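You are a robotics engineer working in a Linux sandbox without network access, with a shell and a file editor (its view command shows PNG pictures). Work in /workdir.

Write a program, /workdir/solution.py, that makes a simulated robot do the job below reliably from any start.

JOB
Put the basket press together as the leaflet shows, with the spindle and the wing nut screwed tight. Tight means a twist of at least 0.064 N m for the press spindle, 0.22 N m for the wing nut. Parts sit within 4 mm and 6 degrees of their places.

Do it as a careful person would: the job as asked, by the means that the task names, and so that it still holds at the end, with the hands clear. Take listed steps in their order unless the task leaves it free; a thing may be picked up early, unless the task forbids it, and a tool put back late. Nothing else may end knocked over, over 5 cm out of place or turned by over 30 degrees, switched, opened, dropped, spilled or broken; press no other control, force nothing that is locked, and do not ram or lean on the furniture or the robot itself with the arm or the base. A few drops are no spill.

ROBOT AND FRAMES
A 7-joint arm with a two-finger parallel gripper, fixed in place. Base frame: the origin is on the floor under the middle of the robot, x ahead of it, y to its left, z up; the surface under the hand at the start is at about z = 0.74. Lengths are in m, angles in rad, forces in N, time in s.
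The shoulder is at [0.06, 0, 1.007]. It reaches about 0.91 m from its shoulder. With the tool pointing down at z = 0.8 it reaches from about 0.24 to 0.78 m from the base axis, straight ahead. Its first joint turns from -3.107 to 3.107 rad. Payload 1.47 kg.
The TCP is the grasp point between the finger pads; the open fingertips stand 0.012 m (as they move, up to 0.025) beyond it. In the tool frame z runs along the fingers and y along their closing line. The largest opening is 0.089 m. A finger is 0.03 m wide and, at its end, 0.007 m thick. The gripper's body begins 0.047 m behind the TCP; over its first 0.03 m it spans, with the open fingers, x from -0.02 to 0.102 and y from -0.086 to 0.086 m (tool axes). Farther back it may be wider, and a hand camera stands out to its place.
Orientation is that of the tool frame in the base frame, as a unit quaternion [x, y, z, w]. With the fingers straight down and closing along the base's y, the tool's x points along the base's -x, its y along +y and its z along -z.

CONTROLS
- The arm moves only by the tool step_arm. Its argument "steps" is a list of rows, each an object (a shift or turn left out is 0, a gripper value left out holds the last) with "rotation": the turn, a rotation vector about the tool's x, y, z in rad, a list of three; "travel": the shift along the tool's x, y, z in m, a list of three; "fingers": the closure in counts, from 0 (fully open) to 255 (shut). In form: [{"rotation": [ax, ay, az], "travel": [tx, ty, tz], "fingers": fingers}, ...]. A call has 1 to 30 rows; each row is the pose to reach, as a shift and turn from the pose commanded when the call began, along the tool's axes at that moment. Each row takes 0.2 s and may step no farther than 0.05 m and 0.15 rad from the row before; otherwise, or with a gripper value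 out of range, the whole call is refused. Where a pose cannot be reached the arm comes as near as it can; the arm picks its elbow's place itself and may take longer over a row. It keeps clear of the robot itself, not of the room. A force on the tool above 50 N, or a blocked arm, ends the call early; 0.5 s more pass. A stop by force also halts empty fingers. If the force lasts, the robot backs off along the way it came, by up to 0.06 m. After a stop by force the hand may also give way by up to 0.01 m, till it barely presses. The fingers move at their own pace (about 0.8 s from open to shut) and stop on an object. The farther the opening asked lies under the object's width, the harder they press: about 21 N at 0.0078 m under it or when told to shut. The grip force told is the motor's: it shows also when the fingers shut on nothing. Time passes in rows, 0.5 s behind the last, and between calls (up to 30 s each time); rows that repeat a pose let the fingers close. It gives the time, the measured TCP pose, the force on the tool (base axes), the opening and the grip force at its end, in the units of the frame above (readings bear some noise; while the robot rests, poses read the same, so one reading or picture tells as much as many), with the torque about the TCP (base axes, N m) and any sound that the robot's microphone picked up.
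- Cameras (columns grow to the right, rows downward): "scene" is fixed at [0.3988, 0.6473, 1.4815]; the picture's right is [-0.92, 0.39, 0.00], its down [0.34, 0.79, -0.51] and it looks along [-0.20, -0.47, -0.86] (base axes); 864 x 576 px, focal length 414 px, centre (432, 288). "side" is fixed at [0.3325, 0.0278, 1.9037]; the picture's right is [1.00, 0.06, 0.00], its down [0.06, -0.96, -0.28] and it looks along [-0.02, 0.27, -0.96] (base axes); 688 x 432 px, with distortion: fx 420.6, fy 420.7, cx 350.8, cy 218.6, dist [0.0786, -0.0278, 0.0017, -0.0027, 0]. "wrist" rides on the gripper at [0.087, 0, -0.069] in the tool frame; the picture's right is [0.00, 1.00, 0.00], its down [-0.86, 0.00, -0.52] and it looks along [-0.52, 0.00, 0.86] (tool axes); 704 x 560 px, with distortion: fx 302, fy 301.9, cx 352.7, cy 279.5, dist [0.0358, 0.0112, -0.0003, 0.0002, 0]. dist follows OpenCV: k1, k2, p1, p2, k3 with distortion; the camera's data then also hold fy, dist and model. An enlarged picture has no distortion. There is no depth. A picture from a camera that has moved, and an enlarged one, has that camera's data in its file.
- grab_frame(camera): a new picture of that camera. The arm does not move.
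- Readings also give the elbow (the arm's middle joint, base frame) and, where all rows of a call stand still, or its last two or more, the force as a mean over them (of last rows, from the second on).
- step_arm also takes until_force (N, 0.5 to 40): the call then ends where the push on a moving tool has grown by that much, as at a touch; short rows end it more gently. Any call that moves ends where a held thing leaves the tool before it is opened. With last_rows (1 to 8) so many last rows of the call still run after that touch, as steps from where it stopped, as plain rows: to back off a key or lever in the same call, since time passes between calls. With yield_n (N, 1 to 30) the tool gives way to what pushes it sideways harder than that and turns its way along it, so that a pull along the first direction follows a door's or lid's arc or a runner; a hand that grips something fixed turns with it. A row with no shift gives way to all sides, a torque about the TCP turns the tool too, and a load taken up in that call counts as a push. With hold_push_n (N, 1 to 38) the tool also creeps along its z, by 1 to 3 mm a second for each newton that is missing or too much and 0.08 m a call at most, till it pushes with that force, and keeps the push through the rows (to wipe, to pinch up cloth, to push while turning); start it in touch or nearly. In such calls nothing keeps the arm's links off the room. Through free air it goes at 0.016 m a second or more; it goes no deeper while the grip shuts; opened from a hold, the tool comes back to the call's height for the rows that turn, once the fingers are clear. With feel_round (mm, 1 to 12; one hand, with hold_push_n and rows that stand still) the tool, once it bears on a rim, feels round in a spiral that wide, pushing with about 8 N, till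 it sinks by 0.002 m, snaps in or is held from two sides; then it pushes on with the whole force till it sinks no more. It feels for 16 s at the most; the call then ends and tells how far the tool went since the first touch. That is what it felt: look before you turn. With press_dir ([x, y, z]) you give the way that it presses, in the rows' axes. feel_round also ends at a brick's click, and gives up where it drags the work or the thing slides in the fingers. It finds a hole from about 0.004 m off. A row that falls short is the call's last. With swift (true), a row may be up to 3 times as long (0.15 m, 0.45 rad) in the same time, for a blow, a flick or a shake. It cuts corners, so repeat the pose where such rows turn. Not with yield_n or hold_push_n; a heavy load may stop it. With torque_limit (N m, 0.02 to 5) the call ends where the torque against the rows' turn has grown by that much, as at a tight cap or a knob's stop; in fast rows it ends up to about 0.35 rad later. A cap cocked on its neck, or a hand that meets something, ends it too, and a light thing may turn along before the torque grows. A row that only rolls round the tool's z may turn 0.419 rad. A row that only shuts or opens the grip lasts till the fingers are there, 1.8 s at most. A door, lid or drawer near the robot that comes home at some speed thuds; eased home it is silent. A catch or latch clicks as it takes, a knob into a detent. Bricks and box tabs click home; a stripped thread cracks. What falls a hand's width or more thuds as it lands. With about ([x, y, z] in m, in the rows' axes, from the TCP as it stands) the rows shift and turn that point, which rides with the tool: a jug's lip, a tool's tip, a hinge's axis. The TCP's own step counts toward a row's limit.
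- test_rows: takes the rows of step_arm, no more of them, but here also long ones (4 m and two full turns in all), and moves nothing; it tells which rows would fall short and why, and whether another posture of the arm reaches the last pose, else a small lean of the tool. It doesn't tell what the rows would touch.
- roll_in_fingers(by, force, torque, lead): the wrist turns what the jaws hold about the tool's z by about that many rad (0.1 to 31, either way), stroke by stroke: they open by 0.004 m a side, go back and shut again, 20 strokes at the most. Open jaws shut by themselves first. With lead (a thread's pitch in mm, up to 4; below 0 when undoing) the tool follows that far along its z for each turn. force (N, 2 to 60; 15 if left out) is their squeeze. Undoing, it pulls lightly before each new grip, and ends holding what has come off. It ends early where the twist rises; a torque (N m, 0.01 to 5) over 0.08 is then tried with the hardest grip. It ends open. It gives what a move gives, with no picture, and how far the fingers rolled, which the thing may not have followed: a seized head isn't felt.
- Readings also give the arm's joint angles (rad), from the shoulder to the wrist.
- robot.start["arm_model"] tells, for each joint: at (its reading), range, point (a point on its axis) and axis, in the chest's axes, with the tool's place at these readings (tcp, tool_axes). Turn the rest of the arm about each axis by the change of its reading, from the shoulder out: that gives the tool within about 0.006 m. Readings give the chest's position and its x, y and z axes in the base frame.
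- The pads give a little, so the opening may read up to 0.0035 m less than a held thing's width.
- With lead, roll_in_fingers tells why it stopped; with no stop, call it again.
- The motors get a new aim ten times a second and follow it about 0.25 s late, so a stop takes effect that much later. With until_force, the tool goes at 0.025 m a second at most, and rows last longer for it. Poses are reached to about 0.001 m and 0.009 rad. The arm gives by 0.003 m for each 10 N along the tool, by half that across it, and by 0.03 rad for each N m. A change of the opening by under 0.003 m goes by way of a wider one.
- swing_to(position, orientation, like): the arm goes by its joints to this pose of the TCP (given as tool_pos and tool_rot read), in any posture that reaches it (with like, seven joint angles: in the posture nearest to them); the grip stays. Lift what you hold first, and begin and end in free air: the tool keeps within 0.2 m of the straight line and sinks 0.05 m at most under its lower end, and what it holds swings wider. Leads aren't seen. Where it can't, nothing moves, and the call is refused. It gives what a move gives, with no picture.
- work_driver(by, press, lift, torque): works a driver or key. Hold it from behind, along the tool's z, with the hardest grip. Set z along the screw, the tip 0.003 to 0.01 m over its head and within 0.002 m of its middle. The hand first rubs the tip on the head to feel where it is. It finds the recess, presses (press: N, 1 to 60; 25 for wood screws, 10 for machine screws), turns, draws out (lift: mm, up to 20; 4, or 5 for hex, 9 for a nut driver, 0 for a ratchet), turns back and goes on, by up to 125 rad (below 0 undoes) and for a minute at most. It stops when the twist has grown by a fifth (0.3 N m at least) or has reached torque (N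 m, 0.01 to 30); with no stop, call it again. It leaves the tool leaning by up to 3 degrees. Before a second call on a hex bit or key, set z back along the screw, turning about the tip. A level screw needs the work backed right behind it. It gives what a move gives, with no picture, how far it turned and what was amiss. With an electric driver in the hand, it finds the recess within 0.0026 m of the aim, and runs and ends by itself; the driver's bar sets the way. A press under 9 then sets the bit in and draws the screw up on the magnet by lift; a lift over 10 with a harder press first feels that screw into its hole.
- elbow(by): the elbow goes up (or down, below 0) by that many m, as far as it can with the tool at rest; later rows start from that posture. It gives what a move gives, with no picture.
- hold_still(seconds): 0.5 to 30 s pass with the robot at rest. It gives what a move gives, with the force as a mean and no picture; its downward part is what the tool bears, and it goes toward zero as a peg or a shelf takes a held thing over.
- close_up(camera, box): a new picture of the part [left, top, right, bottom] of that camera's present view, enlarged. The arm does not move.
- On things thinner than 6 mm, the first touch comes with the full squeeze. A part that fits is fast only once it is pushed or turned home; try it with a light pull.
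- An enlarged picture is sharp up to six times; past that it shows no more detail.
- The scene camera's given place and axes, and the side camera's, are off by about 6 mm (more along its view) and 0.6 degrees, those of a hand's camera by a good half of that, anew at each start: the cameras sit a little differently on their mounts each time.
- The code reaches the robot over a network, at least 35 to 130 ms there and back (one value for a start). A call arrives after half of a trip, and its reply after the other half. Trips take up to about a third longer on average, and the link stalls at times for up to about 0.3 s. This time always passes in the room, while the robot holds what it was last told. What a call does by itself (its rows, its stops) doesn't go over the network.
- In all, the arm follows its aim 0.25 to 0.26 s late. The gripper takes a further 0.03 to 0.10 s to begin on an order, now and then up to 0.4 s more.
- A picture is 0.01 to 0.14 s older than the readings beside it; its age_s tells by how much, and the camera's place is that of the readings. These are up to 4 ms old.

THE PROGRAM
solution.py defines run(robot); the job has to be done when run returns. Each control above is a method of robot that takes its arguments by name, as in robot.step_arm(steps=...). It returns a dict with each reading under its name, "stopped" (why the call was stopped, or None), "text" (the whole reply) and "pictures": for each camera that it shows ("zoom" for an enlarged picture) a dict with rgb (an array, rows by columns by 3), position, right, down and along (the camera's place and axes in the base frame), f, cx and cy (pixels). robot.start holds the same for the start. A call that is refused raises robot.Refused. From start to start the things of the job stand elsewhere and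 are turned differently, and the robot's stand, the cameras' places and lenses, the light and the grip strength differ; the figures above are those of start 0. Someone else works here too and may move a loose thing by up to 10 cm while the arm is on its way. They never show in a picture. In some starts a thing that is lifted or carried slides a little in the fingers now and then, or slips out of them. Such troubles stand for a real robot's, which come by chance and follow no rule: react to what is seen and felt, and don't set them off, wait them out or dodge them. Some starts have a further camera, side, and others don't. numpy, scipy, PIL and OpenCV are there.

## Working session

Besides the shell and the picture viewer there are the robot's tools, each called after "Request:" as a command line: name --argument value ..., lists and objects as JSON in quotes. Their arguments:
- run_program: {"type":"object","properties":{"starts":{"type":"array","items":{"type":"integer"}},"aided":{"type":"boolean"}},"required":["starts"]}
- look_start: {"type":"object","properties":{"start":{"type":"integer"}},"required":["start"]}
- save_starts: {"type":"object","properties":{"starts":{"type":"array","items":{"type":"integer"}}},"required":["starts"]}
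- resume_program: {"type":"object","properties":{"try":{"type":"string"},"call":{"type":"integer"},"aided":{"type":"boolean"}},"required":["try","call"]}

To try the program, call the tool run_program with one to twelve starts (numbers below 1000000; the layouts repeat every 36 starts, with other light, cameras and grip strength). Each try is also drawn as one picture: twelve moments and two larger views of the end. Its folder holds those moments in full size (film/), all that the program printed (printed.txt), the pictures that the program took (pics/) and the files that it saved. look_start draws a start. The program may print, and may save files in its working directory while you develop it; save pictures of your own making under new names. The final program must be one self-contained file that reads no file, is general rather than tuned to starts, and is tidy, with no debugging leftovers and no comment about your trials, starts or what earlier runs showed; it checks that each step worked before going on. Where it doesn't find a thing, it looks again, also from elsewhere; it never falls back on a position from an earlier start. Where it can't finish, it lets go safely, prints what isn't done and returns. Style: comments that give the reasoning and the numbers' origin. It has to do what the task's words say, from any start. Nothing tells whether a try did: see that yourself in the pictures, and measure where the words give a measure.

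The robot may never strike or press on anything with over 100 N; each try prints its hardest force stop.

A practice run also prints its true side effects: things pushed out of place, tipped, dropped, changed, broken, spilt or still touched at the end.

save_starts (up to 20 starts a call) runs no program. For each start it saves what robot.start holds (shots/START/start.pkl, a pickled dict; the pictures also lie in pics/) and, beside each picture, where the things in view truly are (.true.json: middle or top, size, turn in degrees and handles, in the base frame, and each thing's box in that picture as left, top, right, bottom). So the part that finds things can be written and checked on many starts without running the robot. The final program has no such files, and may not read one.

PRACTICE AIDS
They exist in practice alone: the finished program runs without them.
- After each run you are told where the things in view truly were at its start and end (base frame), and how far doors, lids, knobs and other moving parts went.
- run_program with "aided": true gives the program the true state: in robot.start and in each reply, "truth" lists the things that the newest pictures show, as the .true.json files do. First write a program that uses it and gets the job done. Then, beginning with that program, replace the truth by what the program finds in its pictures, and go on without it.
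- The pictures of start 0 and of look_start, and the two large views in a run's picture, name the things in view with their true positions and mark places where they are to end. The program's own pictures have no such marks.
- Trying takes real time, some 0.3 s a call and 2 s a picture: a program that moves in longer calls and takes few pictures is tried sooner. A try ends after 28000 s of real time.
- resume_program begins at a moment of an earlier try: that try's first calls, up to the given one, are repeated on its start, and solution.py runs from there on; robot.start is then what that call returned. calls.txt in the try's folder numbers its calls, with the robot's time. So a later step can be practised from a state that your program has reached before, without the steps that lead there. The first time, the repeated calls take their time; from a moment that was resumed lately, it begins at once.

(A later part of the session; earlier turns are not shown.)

View /workdir/dev/a.jpg

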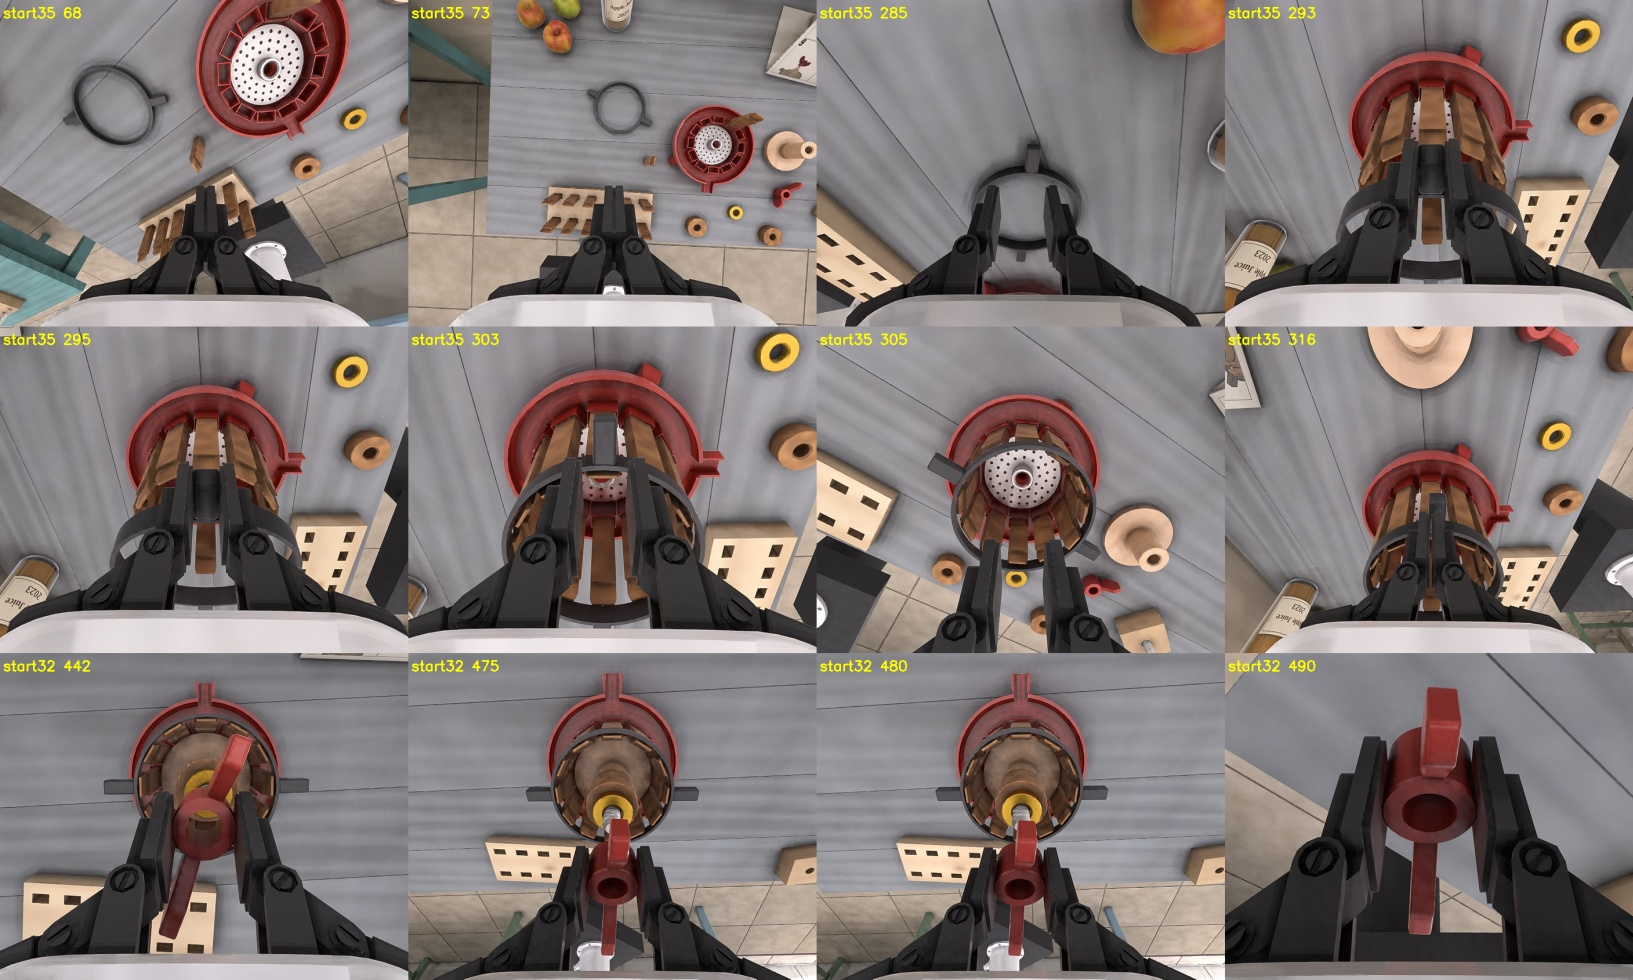

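```bash
cd /workdir && ls && ls dev dev/src && wc -l dev/src/*.py && cat dev/src/10_geometry.py dev/src/20_parts.py
```

```text
dev
pics
runs
shots
solution.py
start0
dev:
a.jpg
b.jpg
base0.py
build.py
c.jpg
cal23.pkl
d.jpg
d1.py
devtail.py
e.jpg
e1.py
e2.py
e3.py
e4.py
e5.py
fit0.py
h.py
io0.py
kin0.py
last.sh
leaf.png
lib.py
m_pan.py
m_rest.py
m_scene0.jpg
m_scene1.jpg
m_scene2.jpg
m_scene3.jpg
m_side0.jpg
m_side1.jpg
m_side2.jpg
m_side3.jpg
m_st.py
mont.py
pics.py
show.py
slides.py
src
src_v1
stats.py
t1.py
t10.py
t11.py
t12.py
t13.py
t14.py
t2.py
t3.py
t4.py
t5.py
t6.py
t7.py
t8.py
t9.py
top23.jpg
top29.jpg
truth.py
x1.py

dev/src:
10_geometry.py
20_parts.py
30_vision.py
40_bench.py
50_arm.py
60_plan.py
70_job.py
80_press.py
  179 dev/src/10_geometry.py
  224 dev/src/20_parts.py
  251 dev/src/30_vision.py
  176 dev/src/40_bench.py
  134 dev/src/50_arm.py
  185 dev/src/60_plan.py
  316 dev/src/70_job.py
  231 dev/src/80_press.py
 1696 total
import collections
import contextlib
import copy
import functools
import itertools

import cv2
import numpy as np
from scipy.ndimage import distance_transform_edt, gaussian_filter1d, map_coordinates
from scipy.optimize import least_squares
from scipy.spatial.transform import Rotation

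PI = np.pi
UP = np.array([0.0, 0.0, 1.0])


# ---------------------------------------------------------------------------
# Poses (4 x 4 matrices) and solids
# ---------------------------------------------------------------------------

def turn(axis, angle):
    """Rotation matrix about the x (0), y (1) or z (2) axis."""
    return Rotation.from_rotvec(np.eye(3)[axis] * angle).as_matrix()


def pose(p=(0, 0, 0), R=np.eye(3)):
    T = np.eye(4)
    T[:3, :3], T[:3, 3] = R, p
    return T


def upright(p, yaw=0.0):
    return pose(p, turn(2, yaw))


def spin(angle):
    return upright((0, 0, 0), angle)


def shifted(T, by):
    return pose(T[:3, 3] + by, T[:3, :3])


def inverse(T):
    return pose(-T[:3, :3].T @ T[:3, 3], T[:3, :3].T)


def apply(T, points):
    return np.asarray(points) @ T[:3, :3].T + T[:3, 3]


def rotvec(R):
    return Rotation.from_matrix(R[:3, :3]).as_rotvec()


def yaw_of(T):
    return np.arctan2(T[1, 0] - T[0, 1], T[0, 0] + T[1, 1])


def lean_of(T):
    return np.arccos(np.clip(T[2, 2], -1, 1))


def wrap(angle, period=2 * PI):
    return (angle + period / 2) % period - period / 2


def level(angle):
    """Level unit vector with this heading."""
    return np.array([np.cos(angle), np.sin(angle), 0.0])


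def length(v):
    return np.linalg.norm(v, axis=-1)


def apart(A, B):
    """Level distance between two poses."""
    return length(A[:2, 3] - B[:2, 3])


def close(A, B, shift, angle):
    """Whether two poses differ by less than this shift and this angle."""
    return length(A[:3, 3] - B[:3, 3]) < shift and length(rotvec(inverse(A) @ B)) < angle


def ramp(x, low, high):
    return np.clip((x - low) / (high - low), 0, 1)


CUBE = np.array(list(itertools.product((-1, 1), repeat=3)))
DRUM = np.array([level(k * PI / 8) + z * UP for k in range(16) for z in (-1, 1)])


class Solids:
    """A set of boxes and tubes, for clearances and for what hides what.

    Each has a pose, three half sizes and, for a tube, the radius of the middle of its wall (below 0
    for a box); the first half size of a tube is half its wall. skin holds points on the surfaces.
    """

    def __init__(self, poses=(), halves=(), radii=(), skin=()):
        self.poses, self.halves = np.reshape(poses, (-1, 4, 4)), np.reshape(halves, (-1, 3))
        self.radii, self.skin = np.reshape(radii, -1), np.reshape(skin, (-1, 3))

    def __add__(self, other):
        return joined([self, other])

    def at(self, T):
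        return Solids(T @ self.poses, self.halves, self.radii, apply(T, self.skin))

    def near(self, points, within):
        """Those solids that may come within this distance of the points."""
        centres = self.poses[:, :3, 3]
        sizes = self.halves + np.maximum(self.radii, 0)[:, None] * [1, 1, 0]
        spans = np.einsum('nij,nj->ni', abs(self.poses[:, :3, :3]), sizes) + within
        keep = ((centres + spans > points.min(0)) & (centres - spans < points.max(0))).all(1)
        return Solids(self.poses[keep], self.halves[keep], self.radii[keep])

    def distance(self, points):
        """Distance of each point from the nearest solid, below 0 inside one."""
        local = self.poses[:, :3, :3].transpose(0, 2, 1) @ (points.T - self.poses[:, :3, 3:])
        tubes = self.radii >= 0
        local[tubes, 0] = np.sqrt(local[tubes, 0] ** 2 + local[tubes, 1] ** 2) - self.radii[tubes, None]
        local[tubes, 1] = 0
        out = abs(local) - self.halves[..., None]
        return (np.sqrt((np.maximum(out, 0) ** 2).sum(1)) + np.minimum(out.max(1), 0)).min(0, initial=1)

    def gap(self, other, most=0.03):
        """The least distance from another set, or most if it is more."""
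        for one, points in ((self, other.skin), (other, self.skin)):
            if len(one.skin):
                points = points[((points > one.skin.min(0) - most) & (points < one.skin.max(0) + most)).all(1)]
                if len(points):
                    most = min(most, one.near(points, most).distance(points).min())
        return most

    def hide(self, points, eye):
        """Which of the points can't be seen from eye: each ray is walked in steps that skip no solid."""
        solids = self.near(np.vstack([points, eye]), 0)
        spans = length(eye - points)
        rays = (eye - points) / spans[:, None]
        gone = np.full(len(points), 0.002)
        hidden = np.zeros(len(points), bool)
        for _ in range(40):
            live = ~hidden & (gone < spans)
            gap = solids.distance(points[live] + gone[live, None] * rays[live])
            hidden[live] = gap < -0.0002
            gone[live] += np.maximum(gap, 0.0015)
        return hidden

    def corners(self):
        """For each solid, the points that span its hull."""
        for T, half, radius in zip(self.poses, self.halves, self.radii):
            yield apply(T, CUBE * half if radius < 0 else DRUM * [radius + half[0], radius + half[0], half[2]])


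def joined(sets):
    sets = [Solids(), *sets]
    return Solids(*(np.concatenate([getattr(one, name) for one in sets])
                    for name in ('poses', 'halves', 'radii', 'skin')))


def spaced(low, high, pitch=0.012):
    return np.linspace(low, high, int(np.ceil((high - low) / pitch)) + 1)


def box(xs, ys, zs):
    """A box between these bounds; a single number stands for minus and plus that."""
    bounds = np.array([(-b, b) if np.isscalar(b) else sorted(b) for b in (xs, ys, zs)])
    grid = np.array(list(itertools.product(*(spaced(*pair) for pair in bounds))))
    return Solids(pose(bounds.mean(1)), np.ptp(bounds, axis=1) / 2, -1, grid[(grid[..., None] == bounds).any((1, 2))])


def tube(radius, bottom, top, bore=0.0):
    wall = (radius - bore) / 2 if bore else radius
    skin = [r * level(angle) + z * UP for r in spaced(bore, radius) for z in spaced(bottom, top)
            if r == radius or z in (bottom, top) for angle in np.linspace(0, 2 * PI, int(r * 600) + 6)]
    return Solids(pose((bottom + top) / 2 * UP), (wall, wall, (top - bottom) / 2), radius - wall, skin)


# ---------------------------------------------------------------------------
# The kit. Sizes were measured in enlarged pictures; each part's origin is the middle of its
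# underside, with z up as the leaflet shows it.
# ---------------------------------------------------------------------------

TABLE = 0.74                       # as the task gives it; the calibration corrects what is seen of it
FLOOR = 0.045                      # of the pan, above the table
SOCKET_RING, SOCKET_TOP = 0.062, 0.067
STAVE_SHOULDER, STAVE_TOP = 0.094, 0.110
RACK_FLOOR, RACK_TOP = 0.006, 0.028
RACK_HOLES = [(0.046 * (i - 2.5), y) for i in range(6) for y in (-0.032, 0.032)]
STAND_FLOOR, STAND_TOP = 0.004, 0.040
SPINDLE_LENGTH = 0.196
BORE = 0.0088                      # radius of the holes that go over the spindle, under their chamfers
ROUNDED = 0.0007                   # by so much a rounded corner shifts the edge that one sees
PITCH = 0.003                      # of the spindle's thread
SPINDLE_LOOSE, SPINDLE_HOME = 0.0403, 0.0293       # the height of its foot in the pan, set in and screwed down
NUT_LOOSE = 0.2103                 # the height of the wing nut where the thread begins


def circle(radius, z, ridge=False):
    """Samples of an edge: a row for each, with its place, its direction and whether it is a bright line."""
    angles = np.linspace(0, 2 * PI, int(np.clip(radius * 1500, 20, 100)), endpoint=False)
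    c, s, one = np.cos(angles), np.sin(angles), np.ones_like(angles)
    return np.c_[radius * c, radius * s, z * one, -s, c, 0 * one, ridge * one]


def line(*corners, pitch=0.004, ridge=False):
    """Samples of the straight edges from corner to corner."""
    rows = []
    for a, b in zip(np.array(corners[:-1], float), np.array(corners[1:], float)):
        count = max(2, int(length(b - a) / pitch))
        for share in np.arange(1, count + 1) / (count + 1):
            rows.append(np.r_[a + share * (b - a), (b - a) / length(b - a), ridge])
    return np.array(rows)


def frame(x, y, z, **how):
    return line((-x, -y, z), (x, -y, z), (x, y, z), (-x, y, z), (-x, -y, z), **how)


def posts(x, y, bottom, top, **how):
    return np.vstack([line((i, j, bottom), (i, j, top), **how) for i in (-x, x) for j in (-y, y)])


def moved(edges, T):
    return np.c_[apply(T, edges[:, :3]), edges[:, 3:6] @ T[:3, :3].T, edges[:, 6]]


def both_ways(edges):
    return np.vstack([edges, moved(edges, spin(PI))])


class Shape:
    """A part's solids and edges, and how to spot it: by its colour at the height of its main face.

    flanks are round walls (radius, bottom, top), whose outline depends on the view; period is the
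    turn after which the part looks the same (0: it is round).
    """

    def __init__(self, solids, edges, colour, face, flanks=(), period=0.0):
        self.solids, self.edges = solids, np.vstack(edges)
        self.colour, self.face, self.flanks, self.period = colour, face, flanks, period
        self.radius, self.height = length(solids.skin[:, :2]).max(), solids.skin[:, 2].max()

    def edges_from(self, eye):
        edges = [self.edges]
        for radius, bottom, top in self.flanks:
            aside = np.arccos(min(1, radius / length(eye[:2])))
            for angle in np.arctan2(eye[1], eye[0]) + np.array([aside, -aside]):
                foot = radius * level(angle)
                edges.append(line(foot + bottom * UP, foot + top * UP))
        return np.vstack(edges)


def socket_pose(k):
    """Of a stave in socket k, in the pan's frame, whose x points along the spout."""
    return spin(k * PI / 6) @ upright((SOCKET_RING, 0, FLOOR), PI / 2)


def ring_shape(radius, height, colour):
    return Shape(tube(radius, 0, height),
                 [circle(radius, height - ROUNDED), circle(radius, ROUNDED), circle(BORE, height - 0.0018)],
                 colour, height, [(radius, 0, height)])


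PAN = Shape(
    tube(0.098, 0, FLOOR - 0.002) + tube(0.1, 0.04, 0.059, bore=0.0958) + box((0.1, 0.124), 0.012, (0, 0.056))
    + tube(0.0708, 0.04, SOCKET_TOP - 0.001, bore=0.0535)
    + joined(box((0.085, 0.106), 0.012, (0, 0.02)).at(spin(foot)) for foot in (PI / 3, PI, -PI / 3)),
    [circle(0.1, 0.059), circle(0.0958, 0.059), circle(0.0083, FLOOR - 0.001)]
    + [moved(frame(0.0132, 0.0082, SOCKET_TOP - FLOOR, pitch=0.006, ridge=True), socket_pose(k)) for k in range(12)],
    'red', 0.055, period=2 * PI)
DISC = Shape(
    tube(0.051, 0, 0.003) + tube(0.014, 0, 0.024),
    [circle(0.051, 0.003), circle(0.014, 0.024 - ROUNDED), circle(BORE, 0.022)], 'bright', 0.003, [(0.014, 0.003, 0.024)])
FOLLOWER = Shape(
    tube(0.054, 0, 0.016) + tube(0.021, 0, 0.074),
    [circle(0.054, 0.016), circle(0.054, ROUNDED), circle(0.021, 0.074 - ROUNDED), circle(BORE, 0.072)],
    'wood', 0.016, [(0.021, 0.016, 0.074)])
BLOCK = ring_shape(0.026, 0.022, 'brown')
WASHER = ring_shape(0.019, 0.012, 'yellow')
HOOP = Shape(
    tube(0.069, 0, 0.015, bore=0.066) + box((0.069, 0.098), 0.007, (0.002, 0.013))
    + box((-0.098, -0.069), 0.007, (0.002, 0.013)),
    [circle(radius, z) for radius in (0.066, 0.069) for z in (0, 0.015)]
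    + [both_ways(line((0.07, -0.007, z), (0.098, -0.007, z), (0.098, 0.007, z), (0.07, 0.007, z), pitch=0.003))
       for z in (0.002, 0.013)],
    'dark', 0.008, period=PI)
WING = [(0.015, 0.024), (0.032, 0.04), (0.044, 0.04), (0.044, 0.028)]       # a wing's back, from the hub outward
NUT = Shape(
    tube(0.015, 0, 0.026) + box(0.03, 0.004, (0.008, 0.024)) + box((0.032, 0.044), 0.004, (0.026, 0.04))
    + box((-0.044, -0.032), 0.004, (0.026, 0.04)),
    [circle(0.015, 0.026 - ROUNDED), circle(0.0084, 0.026), circle(0.015, ROUNDED)]
    + [both_ways(line(*[(x, y, z) for x, z in WING], pitch=0.003)) for y in (-0.004, 0.004)]
    + [both_ways(line((0.044, -0.004, 0.04), (0.044, 0.004, 0.04), pitch=0.002))],
    'red', 0.028, [(0.015, 0, 0.026)], period=PI)
STAVE = Shape(      # the foot is chamfered for 3 mm, the tenon for its last 6 mm
    box(0.011, 0.006, (0.003, STAVE_SHOULDER)) + box(0.011, 0.0025, (STAVE_SHOULDER, 0.104))
    + box(0.009, 0.001, (0, STAVE_TOP)),
    [posts(0.011, 0.006, 0.003, STAVE_SHOULDER, pitch=0.006), frame(0.011, 0.006, 0.003, pitch=0.002),
     frame(0.011, 0.006, STAVE_SHOULDER, pitch=0.003), frame(0.009, 0.001, STAVE_TOP, pitch=0.004)]
    + [line((0.011 * i, 0.0025 * j, STAVE_SHOULDER), (0.011 * i, 0.0025 * j, 0.104), (0.009 * i, 0.001 * j, STAVE_TOP),
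            pitch=0.002) for i in (-1, 1) for j in (-1, 1)],
    'brown', STAVE_SHOULDER, period=PI)
RACK = Shape(
    box(0.143, 0.055, (0, RACK_TOP)),
    [frame(0.143, 0.055, z, pitch=0.008) for z in (0, RACK_TOP)], 'wood', RACK_TOP, period=PI)
STAND = Shape(
    box(0.04, 0.04, (0, STAND_TOP)),
    [frame(0.04, 0.04, 0), frame(0.04, 0.04, STAND_TOP), posts(0.04, 0.04, 0, STAND_TOP)],
    'wood', STAND_TOP, period=PI / 2)
SPINDLE = Shape(
    tube(0.008, 0.006, SPINDLE_LENGTH - 0.006) + tube(0.005, 0, SPINDLE_LENGTH),
    [circle(0.005, SPINDLE_LENGTH), circle(0.005, 0)], 'bright', SPINDLE_LENGTH,
    [(0.008, 0.006, SPINDLE_LENGTH - 0.006)])


# ---------------------------------------------------------------------------
# The hand and the arm
# ---------------------------------------------------------------------------

SHOULDER = np.array([0.06, 0.0, 1.007])
OPEN = 0.089
FLIP = np.diag([1.0, -1.0, -1.0])
# The wrist camera in the tool frame, as the task gives it: its axes are right, down and along.
MOUNT = pose((0.0867, 0, -0.0693), np.array([[0, 1, 0], [-0.8556, 0, -0.5176], [-0.5176, 0, 0.8556]]).T)
PICTURE, FOCUS = (704, 560), 302
# From arm_model: the wrist's centre lies so far behind the TCP and so far aside; the two links' lengths.
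WRIST_BACK, WRIST_ASIDE, UPPER_ARM, FOREARM = 0.247, 0.076, 0.298, 0.351


def fingertip(width):
    """How far the fingertips stand beyond the TCP: they ride on links of 55 mm (12 mm open, 25 mm shut)."""
    return np.sqrt(0.055 ** 2 - (0.0355 - (OPEN - width) / 2) ** 2) - 0.030


@functools.lru_cache(None)
def finger_solids(width):
    """Pad, back of the finger and linkage on both sides, in the tool frame."""
    tip = fingertip(width)
    return joined(box(half, (side * width / 2, side * (width / 2 + thick)), (tip - front, tip - back))
                  for side in (-1, 1) for half, thick, front, back in
                  ((0.015, 0.007, 0, 0.02), (0.015, 0.013, 0.02, 0.038), (0.018, 0.034, 0.038, 0.07)))


PALM = box((-0.02, 0.04), 0.06, (-0.047, -0.09))
# The palm, the camera with its bracket, the gripper's body with the housing on its back, and the wrist.
HAND = (PALM + box((0.04, 0.108), 0.05, (-0.047, -0.105)) + box((-0.065, 0.045), 0.055, (-0.09, -0.15))
        + tube(0.05, -0.29, -0.15))


def hand_pose(p, yaw, tilt=0.0):
    """Fingers down, the camera on the side that yaw points to; a tilt swings the fingertips that way."""
    return pose(p, turn(2, yaw) @ FLIP @ turn(1, tilt))


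def polar(p):
    """Distance and heading of a point from the arm's first axis."""
    return length(p[:2] - SHOULDER[:2]), np.arctan2(p[1] - SHOULDER[1], p[0] - SHOULDER[0])


def cartesian(distance, heading, z):
    return SHOULDER * [1, 1, 0] + distance * level(heading) + z * UP


def wrist_of(T):
    behind = T[:3, 3] - WRIST_BACK * T[:3, 2]
    out = behind - SHOULDER
    out -= (out @ T[:3, 2]) * T[:3, 2]
    return behind - WRIST_ASIDE * out / length(out)


def slack(T):
    """How much farther the arm could stretch at this pose."""
    return UPPER_ARM + FOREARM - length(wrist_of(T) - SHOULDER)


def forearm_line(T):
    """Points along the forearm, with the elbow up."""
    wrist = wrist_of(T)
    span = min(length(wrist - SHOULDER), UPPER_ARM + FOREARM - 1e-6)
    along = (wrist - SHOULDER) / length(wrist - SHOULDER)
    across = UP - along[2] * along
    ahead = (span ** 2 + UPPER_ARM ** 2 - FOREARM ** 2) / (2 * span)
    elbow = SHOULDER + ahead * along + np.sqrt(max(0, UPPER_ARM ** 2 - ahead ** 2)) * across / length(across)
    return np.linspace(wrist, elbow, 12)


def roll_of(T):
    """How far the hand is turned against the arm, anticlockwise from above; 0 with the camera outward."""
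    return wrap(yaw_of(T[:3, :3] @ FLIP) - polar(T[:3, 3])[1])


def to_joint_like(T):
    """A pose as distance, heading, height, roll and lean: straight lines in these suit the arm."""
    (distance, heading), roll = polar(T[:3, 3]), roll_of(T)
    return np.r_[distance, heading, T[2, 3], roll, rotvec(turn(2, -heading - roll) @ T[:3, :3] @ FLIP)]


def from_joint_like(c):
    return pose(cartesian(*c[:3]), turn(2, c[1] + c[3]) @ Rotation.from_rotvec(c[4:]).as_matrix() @ FLIP)
```

```bash
cd /workdir && cat dev/src/30_vision.py dev/src/40_bench.py
```

```text
# ---------------------------------------------------------------------------
# Seeing: colours say roughly where a part is, its edges say exactly
# ---------------------------------------------------------------------------

FAINT = 0.012      # the weakest edge that counts, in log brightness a pixel: some three times the grain


class View:
    """A picture of the wrist camera. error (shift, turn) is how the camera really sits on its mount."""

    def __init__(self, picture, width, error):
        axes = np.array([picture['right'], picture['down'], picture['along']]).T
        self.told = pose(picture['position'], Rotation.from_matrix(axes).as_matrix())
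        self.tool = self.told @ inverse(MOUNT)
        self.f = picture['f']
        self.centre = np.array([picture['cx'], picture['cy']]) - 0.5
        self.size = np.array(picture['rgb'].shape[1::-1])
        self.hand = (finger_solids(round(width, 3)) + PALM).at(self.tool)
        # Logarithms make the light's strength and cast mere offsets; the 10 calms the grain in dark places.
        self.rgb = cv2.GaussianBlur(picture['rgb'].astype('f4'), (0, 0), 0.8) + 10
        red, green, blue = np.log(self.rgb).transpose(2, 0, 1)
        self.image = np.dstack([(red + green + blue) / 3, red - green, green - blue])
        self.slopes, self.colours = {}, None
        self.correct(error)

    def correct(self, error):
        self.camera = self.told @ pose(error[:3], Rotation.from_rotvec(error[3:]).as_matrix())
        self.eye = self.camera[:3, 3]

    def pixels(self, points):
        local = (points - self.eye) @ self.camera[:3, :3]
        return local[..., :2] / np.maximum(local[..., 2:], 1e-3) * self.f + self.centre

    def shows(self, pixels):
        return ((pixels > 3) & (pixels < self.size - 4)).all(-1)

    def scale(self, point):
        """Pixels to the metre at this point."""
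        return self.f / max(0.03, (point - self.eye) @ self.camera[:3, 2])

    def normals(self, edges):
        along = self.pixels(edges[..., :3] + 1e-4 * edges[..., 3:6]) - self.pixels(edges[..., :3])
        return along[..., ::-1] * [-1, 1] / (length(along)[..., None] + 1e-12)

    def slope(self, octave):
        """The structure tensor (xx, xy, yy) of the picture, blurred by 2 ** octave pixels."""
        if octave not in self.slopes:
            image = cv2.GaussianBlur(self.image, (0, 0), 2.0 ** octave)
            down, right = np.gradient(image * 2.0 ** octave, axis=(0, 1))
            tensor = np.dstack([(right * right).sum(2), (right * down).sum(2), (down * down).sum(2)])
            self.slopes[octave] = cv2.GaussianBlur(tensor, (0, 0), 0.7 * 2.0 ** octave)
        return self.slopes[octave]

    def mask(self, solids, grown):
        """The pixels that these solids cover, and so many more all round."""
        mask = np.zeros(self.size[::-1], 'u1')
        for corners in solids.corners():
            if ((corners - self.eye) @ self.camera[:3, 2]).min() > 0:
                cv2.fillConvexPoly(mask, cv2.convexHull(np.clip(self.pixels(corners), -1e4, 1e4).astype('i4')), 1)
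        return cv2.dilate(mask, np.ones((2 * grown + 1,) * 2)) > 0


def sample(image, pixels):
    """The image at these pixels (an array with one or two leading axes), 0 outside."""
    grid = np.atleast_3d(pixels.astype('f4').T).T if pixels.ndim < 3 else pixels.astype('f4')
    values = cv2.remap(image, np.ascontiguousarray(grid), None, cv2.INTER_LINEAR)
    return values.reshape(pixels.shape[:-1] + image.shape[2:])


def seen_edges(shape, T, view, others):
    """The part's edges (in its own frame) that the view shows when it stands at T."""
    edges = shape.edges_from(apply(inverse(T), view.eye))
    edges = edges[view.shows(view.pixels(apply(T, edges[:, :3])))]
    if not len(edges):
        return edges
    return edges[~(shape.solids.at(T) + others + view.hand).hide(apply(T, edges[:, :3]), view.eye)]


def edges_in(views, shape, T, others):
    """Pairs of a view and the edges that it shows, for the views that show any."""
    seen = [(view, seen_edges(shape, T, view, others)) for view in views]
    return [(view, edges) for view, edges in seen if len(edges)]


def find_edges(view, edges, within):
    """For each edge sample, the offset (pixels, along its normal) and strength of the picture's edge there."""
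    pixels, normals = view.pixels(edges[:, :3]), view.normals(edges)
    steps = np.arange(-within - 3, within + 3.01, 0.5)
    across = pixels[:, None] + steps[:, None] * normals[:, None]
    along = normals[:, None, ::-1] * [-1, 1]
    # Plain values here: on logarithms a blurred edge would seem shifted to its dark side.
    profile = sum(sample(view.rgb, across + k * along) for k in (-1.5, 0, 1.5))
    profile /= profile.mean(1, keepdims=True) + 1e-6
    light = profile.mean(2)
    strength = length(np.gradient(np.dstack([light, 1.5 * np.diff(profile)]), 0.5, axis=1))
    ridge = gaussian_filter1d(light, 1.5, axis=1) - gaussian_filter1d(light, 4, axis=1)
    strength = np.where(edges[:, 6:] > 0, np.maximum(ridge, 0), strength)
    left, middle, right = strength[:, :-2], strength[:, 1:-1], strength[:, 2:]
    steps = steps[1:-1]
    peaks = (middle >= left) & (middle >= right) & (abs(steps) <= within)
    best = (np.sqrt(middle) * peaks * np.exp(-0.5 * (steps / within) ** 2)).argmax(1)[:, None]
    a, b, c, peak = (np.take_along_axis(x, best, 1)[:, 0] for x in (left, middle, right, peaks))
    offset = steps[best[:, 0]] + 0.5 * np.clip(0.5 * (a - c) / (a - 2 * b + c - 1e-9), -1, 1)
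    return pixels + offset[:, None] * normals, normals, b * peak * view.shows(pixels)


def nudged(T, step, frame):
    """T shifted and turned by step: six numbers, along and about the axes of frame."""
    return frame @ pose(step[:3], Rotation.from_rotvec(step[3:6]).as_matrix()) @ inverse(frame) @ T


def agreement(view, edges, shifts, octave):
    """For each shift and edge sample, how well the picture has an edge of that direction there (-1 to 1).

    It saturates, so a faint edge counts nearly as a strong one, and grain or clutter gives 0 on average.
    """
    xx, xy, yy = sample(view.slope(octave), view.pixels(edges[None, :, :3] + shifts[:, None])).transpose(2, 0, 1)
    x, y = view.normals(edges).T
    return (2 * (x * x * xx + 2 * x * y * xy + y * y * yy) - xx - yy) / (xx + yy + (2 * FAINT) ** 2)


def search(shape, T, views, others, ranges, frame=None, step=0.002):
    """Try all poses on a grid within ranges (six numbers) of T; the one whose edges lie best on the pictures'."""
    frame = pose(T[:3, 3]) if frame is None else frame
    extent = apply(inverse(frame) @ T, shape.edges[:, :3])
    levers = [1, 1, 1] + [length(np.cross(axis, extent)).max() for axis in np.eye(3)]
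    grids = [np.linspace(-r, r, 2 * int(np.ceil(r * lever / step)) + 1) for r, lever in zip(ranges, levers)]
    shifts = np.array(list(itertools.product(*grids[:3]))) @ frame[:3, :3].T
    seen = [(view, edges[::1 + len(edges) // 400]) for view, edges in edges_in(views, shape, T, others)]
    best, best_score = T, 0
    for turns in itertools.product(*grids[3:]):
        turned, score = nudged(T, np.r_[0, 0, 0, turns], frame), np.zeros(len(shifts))
        for view, edges in seen:
            octave = int(np.clip(np.round(np.log2(0.6 * step * view.scale(T[:3, 3]))), 0, 3))
            score += agreement(view, moved(edges, turned), shifts, octave).sum(1)
        if score.max() > best_score:
            best, best_score = shifted(turned, shifts[score.argmax()]), score.max()
    return best


def support_of(seen, T):
    """How well the pictures bear out the edges seen of a part at T: 0 for none, 1 for all of them."""
    scores = [agreement(view, moved(edges, T), np.zeros((1, 3)), int(view.scale(T[:3, 3]) > 2500))[0]
              for view, edges in seen]
    return sum(score.sum() for score in scores) / max(25, sum(map(len, scores)))


def refine(shape, T, views, others, free, frame=None, within=0.003, error=None):
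    """Fit the part's edges to the pictures. free says how far each of the pose's six numbers may well be off.

    Returns the pose and its support. With error
    (changed in place), the camera's seat on its mount is fitted too.
    """
    frame = pose(T[:3, 3]) if frame is None else frame
    spreads = np.r_[free, [0.005] * 3 + [0.01] * 3] if error is not None else np.array(free, float)
    used = np.flatnonzero(spreads)
    total = np.zeros(len(spreads))

    def misses(step, found):
        if error is not None:
            for view in views:
                view.correct(error + step[6:])
        moved_to = nudged(T, step, frame)
        return np.concatenate([((view.pixels(apply(moved_to, edges[:, :3])) - pixels) * normals).sum(1)
                               for (view, edges), (pixels, normals, _) in zip(seen, found)])

    for share in (1, 0.7, 0.5, 0.35, 0.25, 0.2, 0.2):
        if share in (1, 0.5):
            seen = edges_in(views, shape, T, others)
        if not seen:
            return T, 0.0
        widths = [max(1.5, share * within * view.scale(T[:3, 3])) for view, _ in seen]
        found = [find_edges(view, moved(edges, T), width) for (view, edges), width in zip(seen, widths)]
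        strong = np.concatenate([strength > FAINT for _, _, strength in found])
        width = np.concatenate([np.full(len(edges), w) for (_, edges), w in zip(seen, widths)])
        miss = misses(0 * total, found)
        slopes = np.array([(misses(1e-6 * np.eye(len(total))[i], found) - miss) / 1e-6 for i in used]).T
        prior = np.diag(4 / spreads[used] ** 2)      # neighbouring samples err alike, so each counts for less
        step = np.zeros(len(total))
        for _ in range(5):
            weights = strong / (1 + ((miss + slopes @ step[used]) / (0.35 * width)) ** 2)
            step[used] = -np.linalg.solve(slopes.T @ (slopes * weights[:, None]) + prior,
                                          slopes.T @ (weights * miss) + prior @ total[used])
        T, total = nudged(T, step, frame), total + step
        if error is not None:
            error += step[6:]
    return T, support_of(seen, T)


def colours_of(view, table):
    """How much each pixel looks like each of the kit's colours, from its tint against the table's.

    In log(R/G), log(G/B) from the table's: red paint (0.5 and up, 0.1), brass (0.2, 0.5 and up), oak
    (0.35, 0.4), pale wood (0.19, 0.2), floor and leaflet (0.12, 0.12 at most), steel (0, 0).
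    """
    if view.colours is None:
        light, a, b = (view.image - np.r_[0, table].astype('f4')).transpose(2, 0, 1)
        hand = view.mask(view.hand, 4)
        tint = np.maximum(abs(a), abs(b))
        grey = ((tint < 0.04) & ~hand).astype('f4')
        grey *= abs(light - np.median(light[grey > 0] if grey.any() else light)) < 0.3
        span = (view.size // 8 | 1).tolist()
        lighter = light - cv2.blur(light * grey, span) / (cv2.blur(grey, span) + 1e-6)
        red, yellow = ramp(a - b, 0.18, 0.3), ramp(b - a, 0.14, 0.26)
        warm = np.minimum(a, b) * (1 - red) * (1 - yellow)
        view.colours = dict(
            seen=~hand, red=red, yellow=yellow, wood=ramp(warm, 0.115, 0.15), brown=ramp(warm, 0.21, 0.27),
            bright=ramp(lighter, 0.06, 0.16) * ramp(-tint, -0.13, -0.09),
            dark=ramp(-lighter, 0.1, 0.4) * ramp(-tint, -0.13, -0.09),
            bare=ramp(-tint, -0.06, -0.04) * (abs(lighter) < 0.25))
        view.colours = {name: (values * ~hand).astype('f4') for name, values in view.colours.items()}
    return view.colours


CELL = 0.003       # of the maps of the table
MAP_X, MAP_Y = np.arange(-0.3, 1.15, CELL), np.arange(-1.0, 1.1, CELL)     # all that the arm could reach in front


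def map_of(views, table, colour, z, hiding):
    """The mean of a colour over the views, on the level plane at z, where the hiding solids don't cover it."""
    points = np.dstack(np.meshgrid(MAP_X, MAP_Y, [z], indexing='ij')).reshape(len(MAP_X), len(MAP_Y), 3)
    total, count = 0, 0
    for view in views:
        colours = colours_of(view, table)
        seen = colours['seen'] * ~view.mask(hiding, 3)
        values = sample(np.dstack([colours[colour] * seen, seen]), view.pixels(points))
        total, count = total + values[..., 0], count + values[..., 1]
    return total / np.maximum(count, 0.5)


def candidates(shape, views, table, hiding, count=4):
    """Poses at which the part's colour fills its outline and stops there: (score, pose), the best first."""
    colour = map_of(views, table, shape.colour, TABLE + shape.face, hiding)
    steps = np.arange(-int(shape.radius / CELL) - 8, int(shape.radius / CELL) + 9) * CELL
    cells = np.array(list(itertools.product(steps, steps, [0])))
    flat = Solids(shape.solids.poses, shape.solids.halves + UP, shape.solids.radii)
    yaws = np.arange(0, shape.period, max(0.1, 0.008 / shape.radius)) if 0 < shape.period <= PI else [0.0]
    scores = []
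    for yaw in yaws:
        gap = flat.at(spin(yaw)).distance(cells).reshape(len(steps), -1)
        inside, around = gap < 0.001, (gap > 0.007) & (gap < 0.02)
        scores.append(cv2.filter2D(colour, -1, inside / inside.sum() - around / around.sum()))
    score, turned = np.max(scores, 0), np.argmax(scores, 0)
    found = []
    while len(found) < count and score.max() > 0.2:
        i, j = np.unravel_index(score.argmax(), score.shape)
        found.append((score[i, j], upright((MAP_X[i], MAP_Y[j], TABLE), yaws[turned[i, j]])))
        score[np.hypot(MAP_X[:, None] - MAP_X[i], MAP_Y - MAP_Y[j]) < min(shape.radius + 0.01, 0.07)] = 0
    return found


# ---------------------------------------------------------------------------
# What stands where
# ---------------------------------------------------------------------------

class Thing:
    """A part, the rack or the stand.

    seat is its pose in its base (a thing, the arm, or None for the table), depth how far it sticks in there.
    """

    def __init__(self, name, shape):
        self.name, self.shape = name, shape
        self.put(None)

    @property
    def known(self):
        return self.seat is not None and (not isinstance(self.base, Thing) or self.base.known)

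    @property
    def pose(self):
        return self.seat if self.base is None else self.base.pose @ self.seat

    def put(self, seat, base=None, depth=0.0):
        self.seat, self.base, self.depth = seat, base, depth


SURE = 0.5         # support above which a part is there: parts give 0.6 to 0.9, clutter up to about 0.45
VOXEL = 5 * CELL


class Bench:
    """All that is known of the table: the kit, and the room that other things take up."""

    def __init__(self):
        self.pan, self.rack, self.stand = Thing('pan', PAN), Thing('rack', RACK), Thing('stand', STAND)
        self.disc, self.hoop = Thing('drain disc', DISC), Thing('hoop', HOOP)
        self.follower, self.spindle = Thing('follower', FOLLOWER), Thing('spindle', SPINDLE)
        self.washer, self.nut = Thing('washer', WASHER), Thing('wing nut', NUT)
        self.blocks = [Thing('block', BLOCK) for _ in range(2)]
        self.staves = [Thing('stave', STAVE) for _ in RACK_HOLES]
        for stave, hole in zip(self.staves, RACK_HOLES):
            stave.put(pose((*hole, RACK_FLOOR)), self.rack, RACK_TOP - RACK_FLOOR)
        self.spindle.put(pose(STAND_FLOOR * UP), self.stand, STAND_TOP - STAND_FLOOR)
        # Large things first: once they are found, their colour can't be taken for a smaller one's.
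        self.things = [self.pan, self.rack, self.follower, self.stand, self.hoop, self.disc, self.nut, self.washer,
                       *self.blocks, self.spindle, *self.staves]
        self.tint = self.table = self.room = None

    def within(self, thing):
        return [other for other in self.things if other.base is thing]

    def solids(self, *but):
        return joined(thing.shape.solids.at(thing.pose) for thing in self.things
                      if thing.known and thing not in but and thing.base not in but)

    def whole(self, thing):
        """The shape of a thing with all that it holds."""
        shape = copy.copy(thing.shape)
        for part in self.within(thing):
            shape.solids = shape.solids + part.shape.solids.at(part.seat)
            shape.edges = np.vstack([shape.edges, moved(part.shape.edges, part.seat)])
            shape.flanks = [*shape.flanks, *[(radius, bottom + part.seat[2, 3], top + part.seat[2, 3])
                                             for radius, bottom, top in part.shape.flanks]]
        return shape

    def fit(self, thing, T, views, within, rise=0.0):
        """The best pose near T of a thing that stands on the table, and its support."""
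        shape, others = self.whole(thing), self.solids(thing)
        seen = edges_in(views, shape, T, others)
        views = [view for view, _ in sorted(seen, key=lambda pair: -len(pair[1]) * pair[0].scale(T[:3, 3]))[:3]]
        turns = min(within / shape.radius, shape.period / 2)
        T = search(shape, T, views, others, [within, within, 0, 0, 0, turns])
        if rise:
            T = search(shape, T, views, others, [0.006, 0.006, rise, 0, 0, 0])
        return refine(shape, T, views, others, [0.004, 0.004, rise, 0, 0, turns])

    def fit_held(self, thing, view):
        """The pose of a held part, and its support. Between the pads it can only slide and turn."""
        T, shape, others = view.tool @ thing.seat, thing.shape, self.solids(thing)
        jaws = upright(view.tool[:3, 3], np.arctan2(view.tool[1, 1], view.tool[0, 1]) - PI / 2)
        # It slides downward. A slide toward the camera would hardly show, so none is looked for.
        slid = search(shape, T, [view], others, [0, 0, 0.04, 0, 0.3, 0], jaws, 0.002)
        slid = search(shape, slid, [view], others, [0, 0, 0.004, 0, 0.04, 0], jaws, 0.001)
        fits = [refine(shape, start, [view], others, [0.001, 0.001, 0.003, 0.01, 0.05, 0.01], jaws, 0.002)
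                for start in (T, slid)]
        return fits[int(fits[1][1] > fits[0][1] + 0.03)]

    def fit_seated(self, thing, views, turns=0.0):
        """The pose of a part that was set into its seat, and its support. It may have stuck higher up."""
        T, shape, others = thing.pose, thing.shape, self.solids(thing)
        T = search(shape, T, views, others, [0, 0, 0, 0, 0, turns])
        stuck = search(shape, shifted(T, 0.008 * UP), views, others, [0, 0, 0.014, 0, 0, 0])
        fits = [refine(shape, start, views, others, [0.0015, 0.0015, 0.003, 0.03, 0.03, 0.03]) for start in (T, stuck)]
        return fits[int(fits[1][1] > fits[0][1] + 0.08)]

    def by_spout(self, T, views):
        """The pan looks the same every 30 degrees but for its spout: turn T to where that shows red."""
        spout = list(itertools.product((0.112, 0.118), (-0.008, 0, 0.008), [0.052]))
        return max((T @ spin(k * PI / 6) for k in range(12)), key=lambda T: sum(
            sample(colours_of(view, self.tint)['red'], view.pixels(apply(T, spout))).sum() for view in views))

    def spot(self, thing, views):
        """Look for a thing all over these views. Sets its pose and tells whether it was found."""
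        others, best = self.solids(thing), 0
        for score, T in candidates(thing.shape, views, self.tint, others):
            T, support = self.fit(thing, T, views, 0.01)
            if thing is self.pan:
                T = search(PAN, T, views, others, [0.002, 0.002, 0, 0, 0, PI / 12])
                T, support = self.fit(thing, self.by_spout(T, views), views, 0.004)
            if support > SURE and support + score > best and others.gap(thing.shape.solids.at(T)) > -0.004:
                best = support + score
                thing.put(T)
        return best > 0

    def calibrate(self, views):
        """How the camera sits on its mount: so that views from all sides agree on the pan."""
        first, marks = self.pan.pose, PAN.edges[::12, :3]
        fits = [(view, *self.fit(self.pan, first, [view], 0.02, rise=0.016)) for view in views]
        fits = [(view, view.pixels(apply(T, marks))) for view, T, support in fits if support > SURE]
        if len(fits) < 4:
            return None

        def placed(x):
            return first @ upright((x[6], x[7], 0), x[8])

        def misses(x):
            for view in views:
                view.correct(x[:6])
            return np.concatenate([view.pixels(apply(placed(x), marks)) - pixels for view, pixels in fits]).ravel()

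        x = least_squares(misses, np.zeros(9), x_scale=0.01, loss='soft_l1').x
        error = x[:6].copy()
        T, support = refine(PAN, placed(x), [view for view, _ in fits], Solids(), [0.003, 0.003, 0, 0, 0, 0.03],
                            error=error)
        for view in views:
            view.correct(error)
        self.pan.put(self.by_spout(T, views))
        return error if support > SURE else None

    def take_tint(self, views):
        """The table's tint, from all round the pan."""
        around = apply(self.pan.pose, np.vstack([circle(radius, 0)[:, :3] for radius in (0.14, 0.16, 0.18)]))
        pixels = [(view, view.pixels(around)) for view in views]
        self.tint = np.median(np.vstack([sample(view.image, u)[view.shows(u), 1:] for view, u in pixels]), 0)
        for view in views:
            view.colours = None

    def map_room(self, views):
        """Whatever stands on the table and is no part of the kit: the room through which no view sees either."""
        kit = self.solids()
        heights = TABLE + np.arange(0.005, 0.45, VOXEL)
        voxels = np.stack(np.meshgrid(MAP_X[::5], MAP_Y[::5], heights, indexing='ij'), -1)
        free, seen = False, False
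        for view in views:
            colours = colours_of(view, self.tint)
            table = cv2.medianBlur((colours['bare'] > 0.5).astype('u1'), 9)      # drops seams and grain
            clear = np.maximum(table, view.mask(kit, int(0.012 * view.scale(self.pan.pose[:3, 3]))) * colours['seen'])
            pixels = view.pixels(voxels.reshape(len(voxels), -1, 3))
            free = free | (sample(clear.astype('f4'), pixels) > 0.5).reshape(voxels.shape[:3])
            seen = seen | (sample(colours['seen'], view.pixels(voxels[:, :, 0])) > 0.5)
        bare = map_of(views, self.tint, 'bare', TABLE, kit)[::5, ::5] > 0.5
        _, labels = cv2.connectedComponents(cv2.morphologyEx(bare.astype('u1'), cv2.MORPH_OPEN, np.ones((3, 3))))
        cells = np.argwhere(labels == np.bincount(labels[labels > 0]).argmax())
        top = np.zeros(bare.shape, 'u1')
        cv2.fillConvexPoly(top, cv2.boxPoints(cv2.minAreaRect(cells[:, ::-1].astype('f4'))).round().astype('i4'), 1)
        # The outermost 4 cm are left out, lest the floor beyond the edge be taken for a thing on the table.
        taken = np.logical_and.accumulate(~free, 2) & (seen & (distance_transform_edt(top) * VOXEL > 0.04))[..., None]
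        self.room = (distance_transform_edt(~taken) - 0.5) * VOXEL
        self.table = distance_transform_edt(top * free[..., 0]) * VOXEL

    def room_at(self, points):
        """How far these points are from things that are no part of the kit."""
        return map_coordinates(self.room, ((points - [MAP_X[0], MAP_Y[0], TABLE + 0.005]) / VOXEL).T,
                               order=1, mode='nearest')
```

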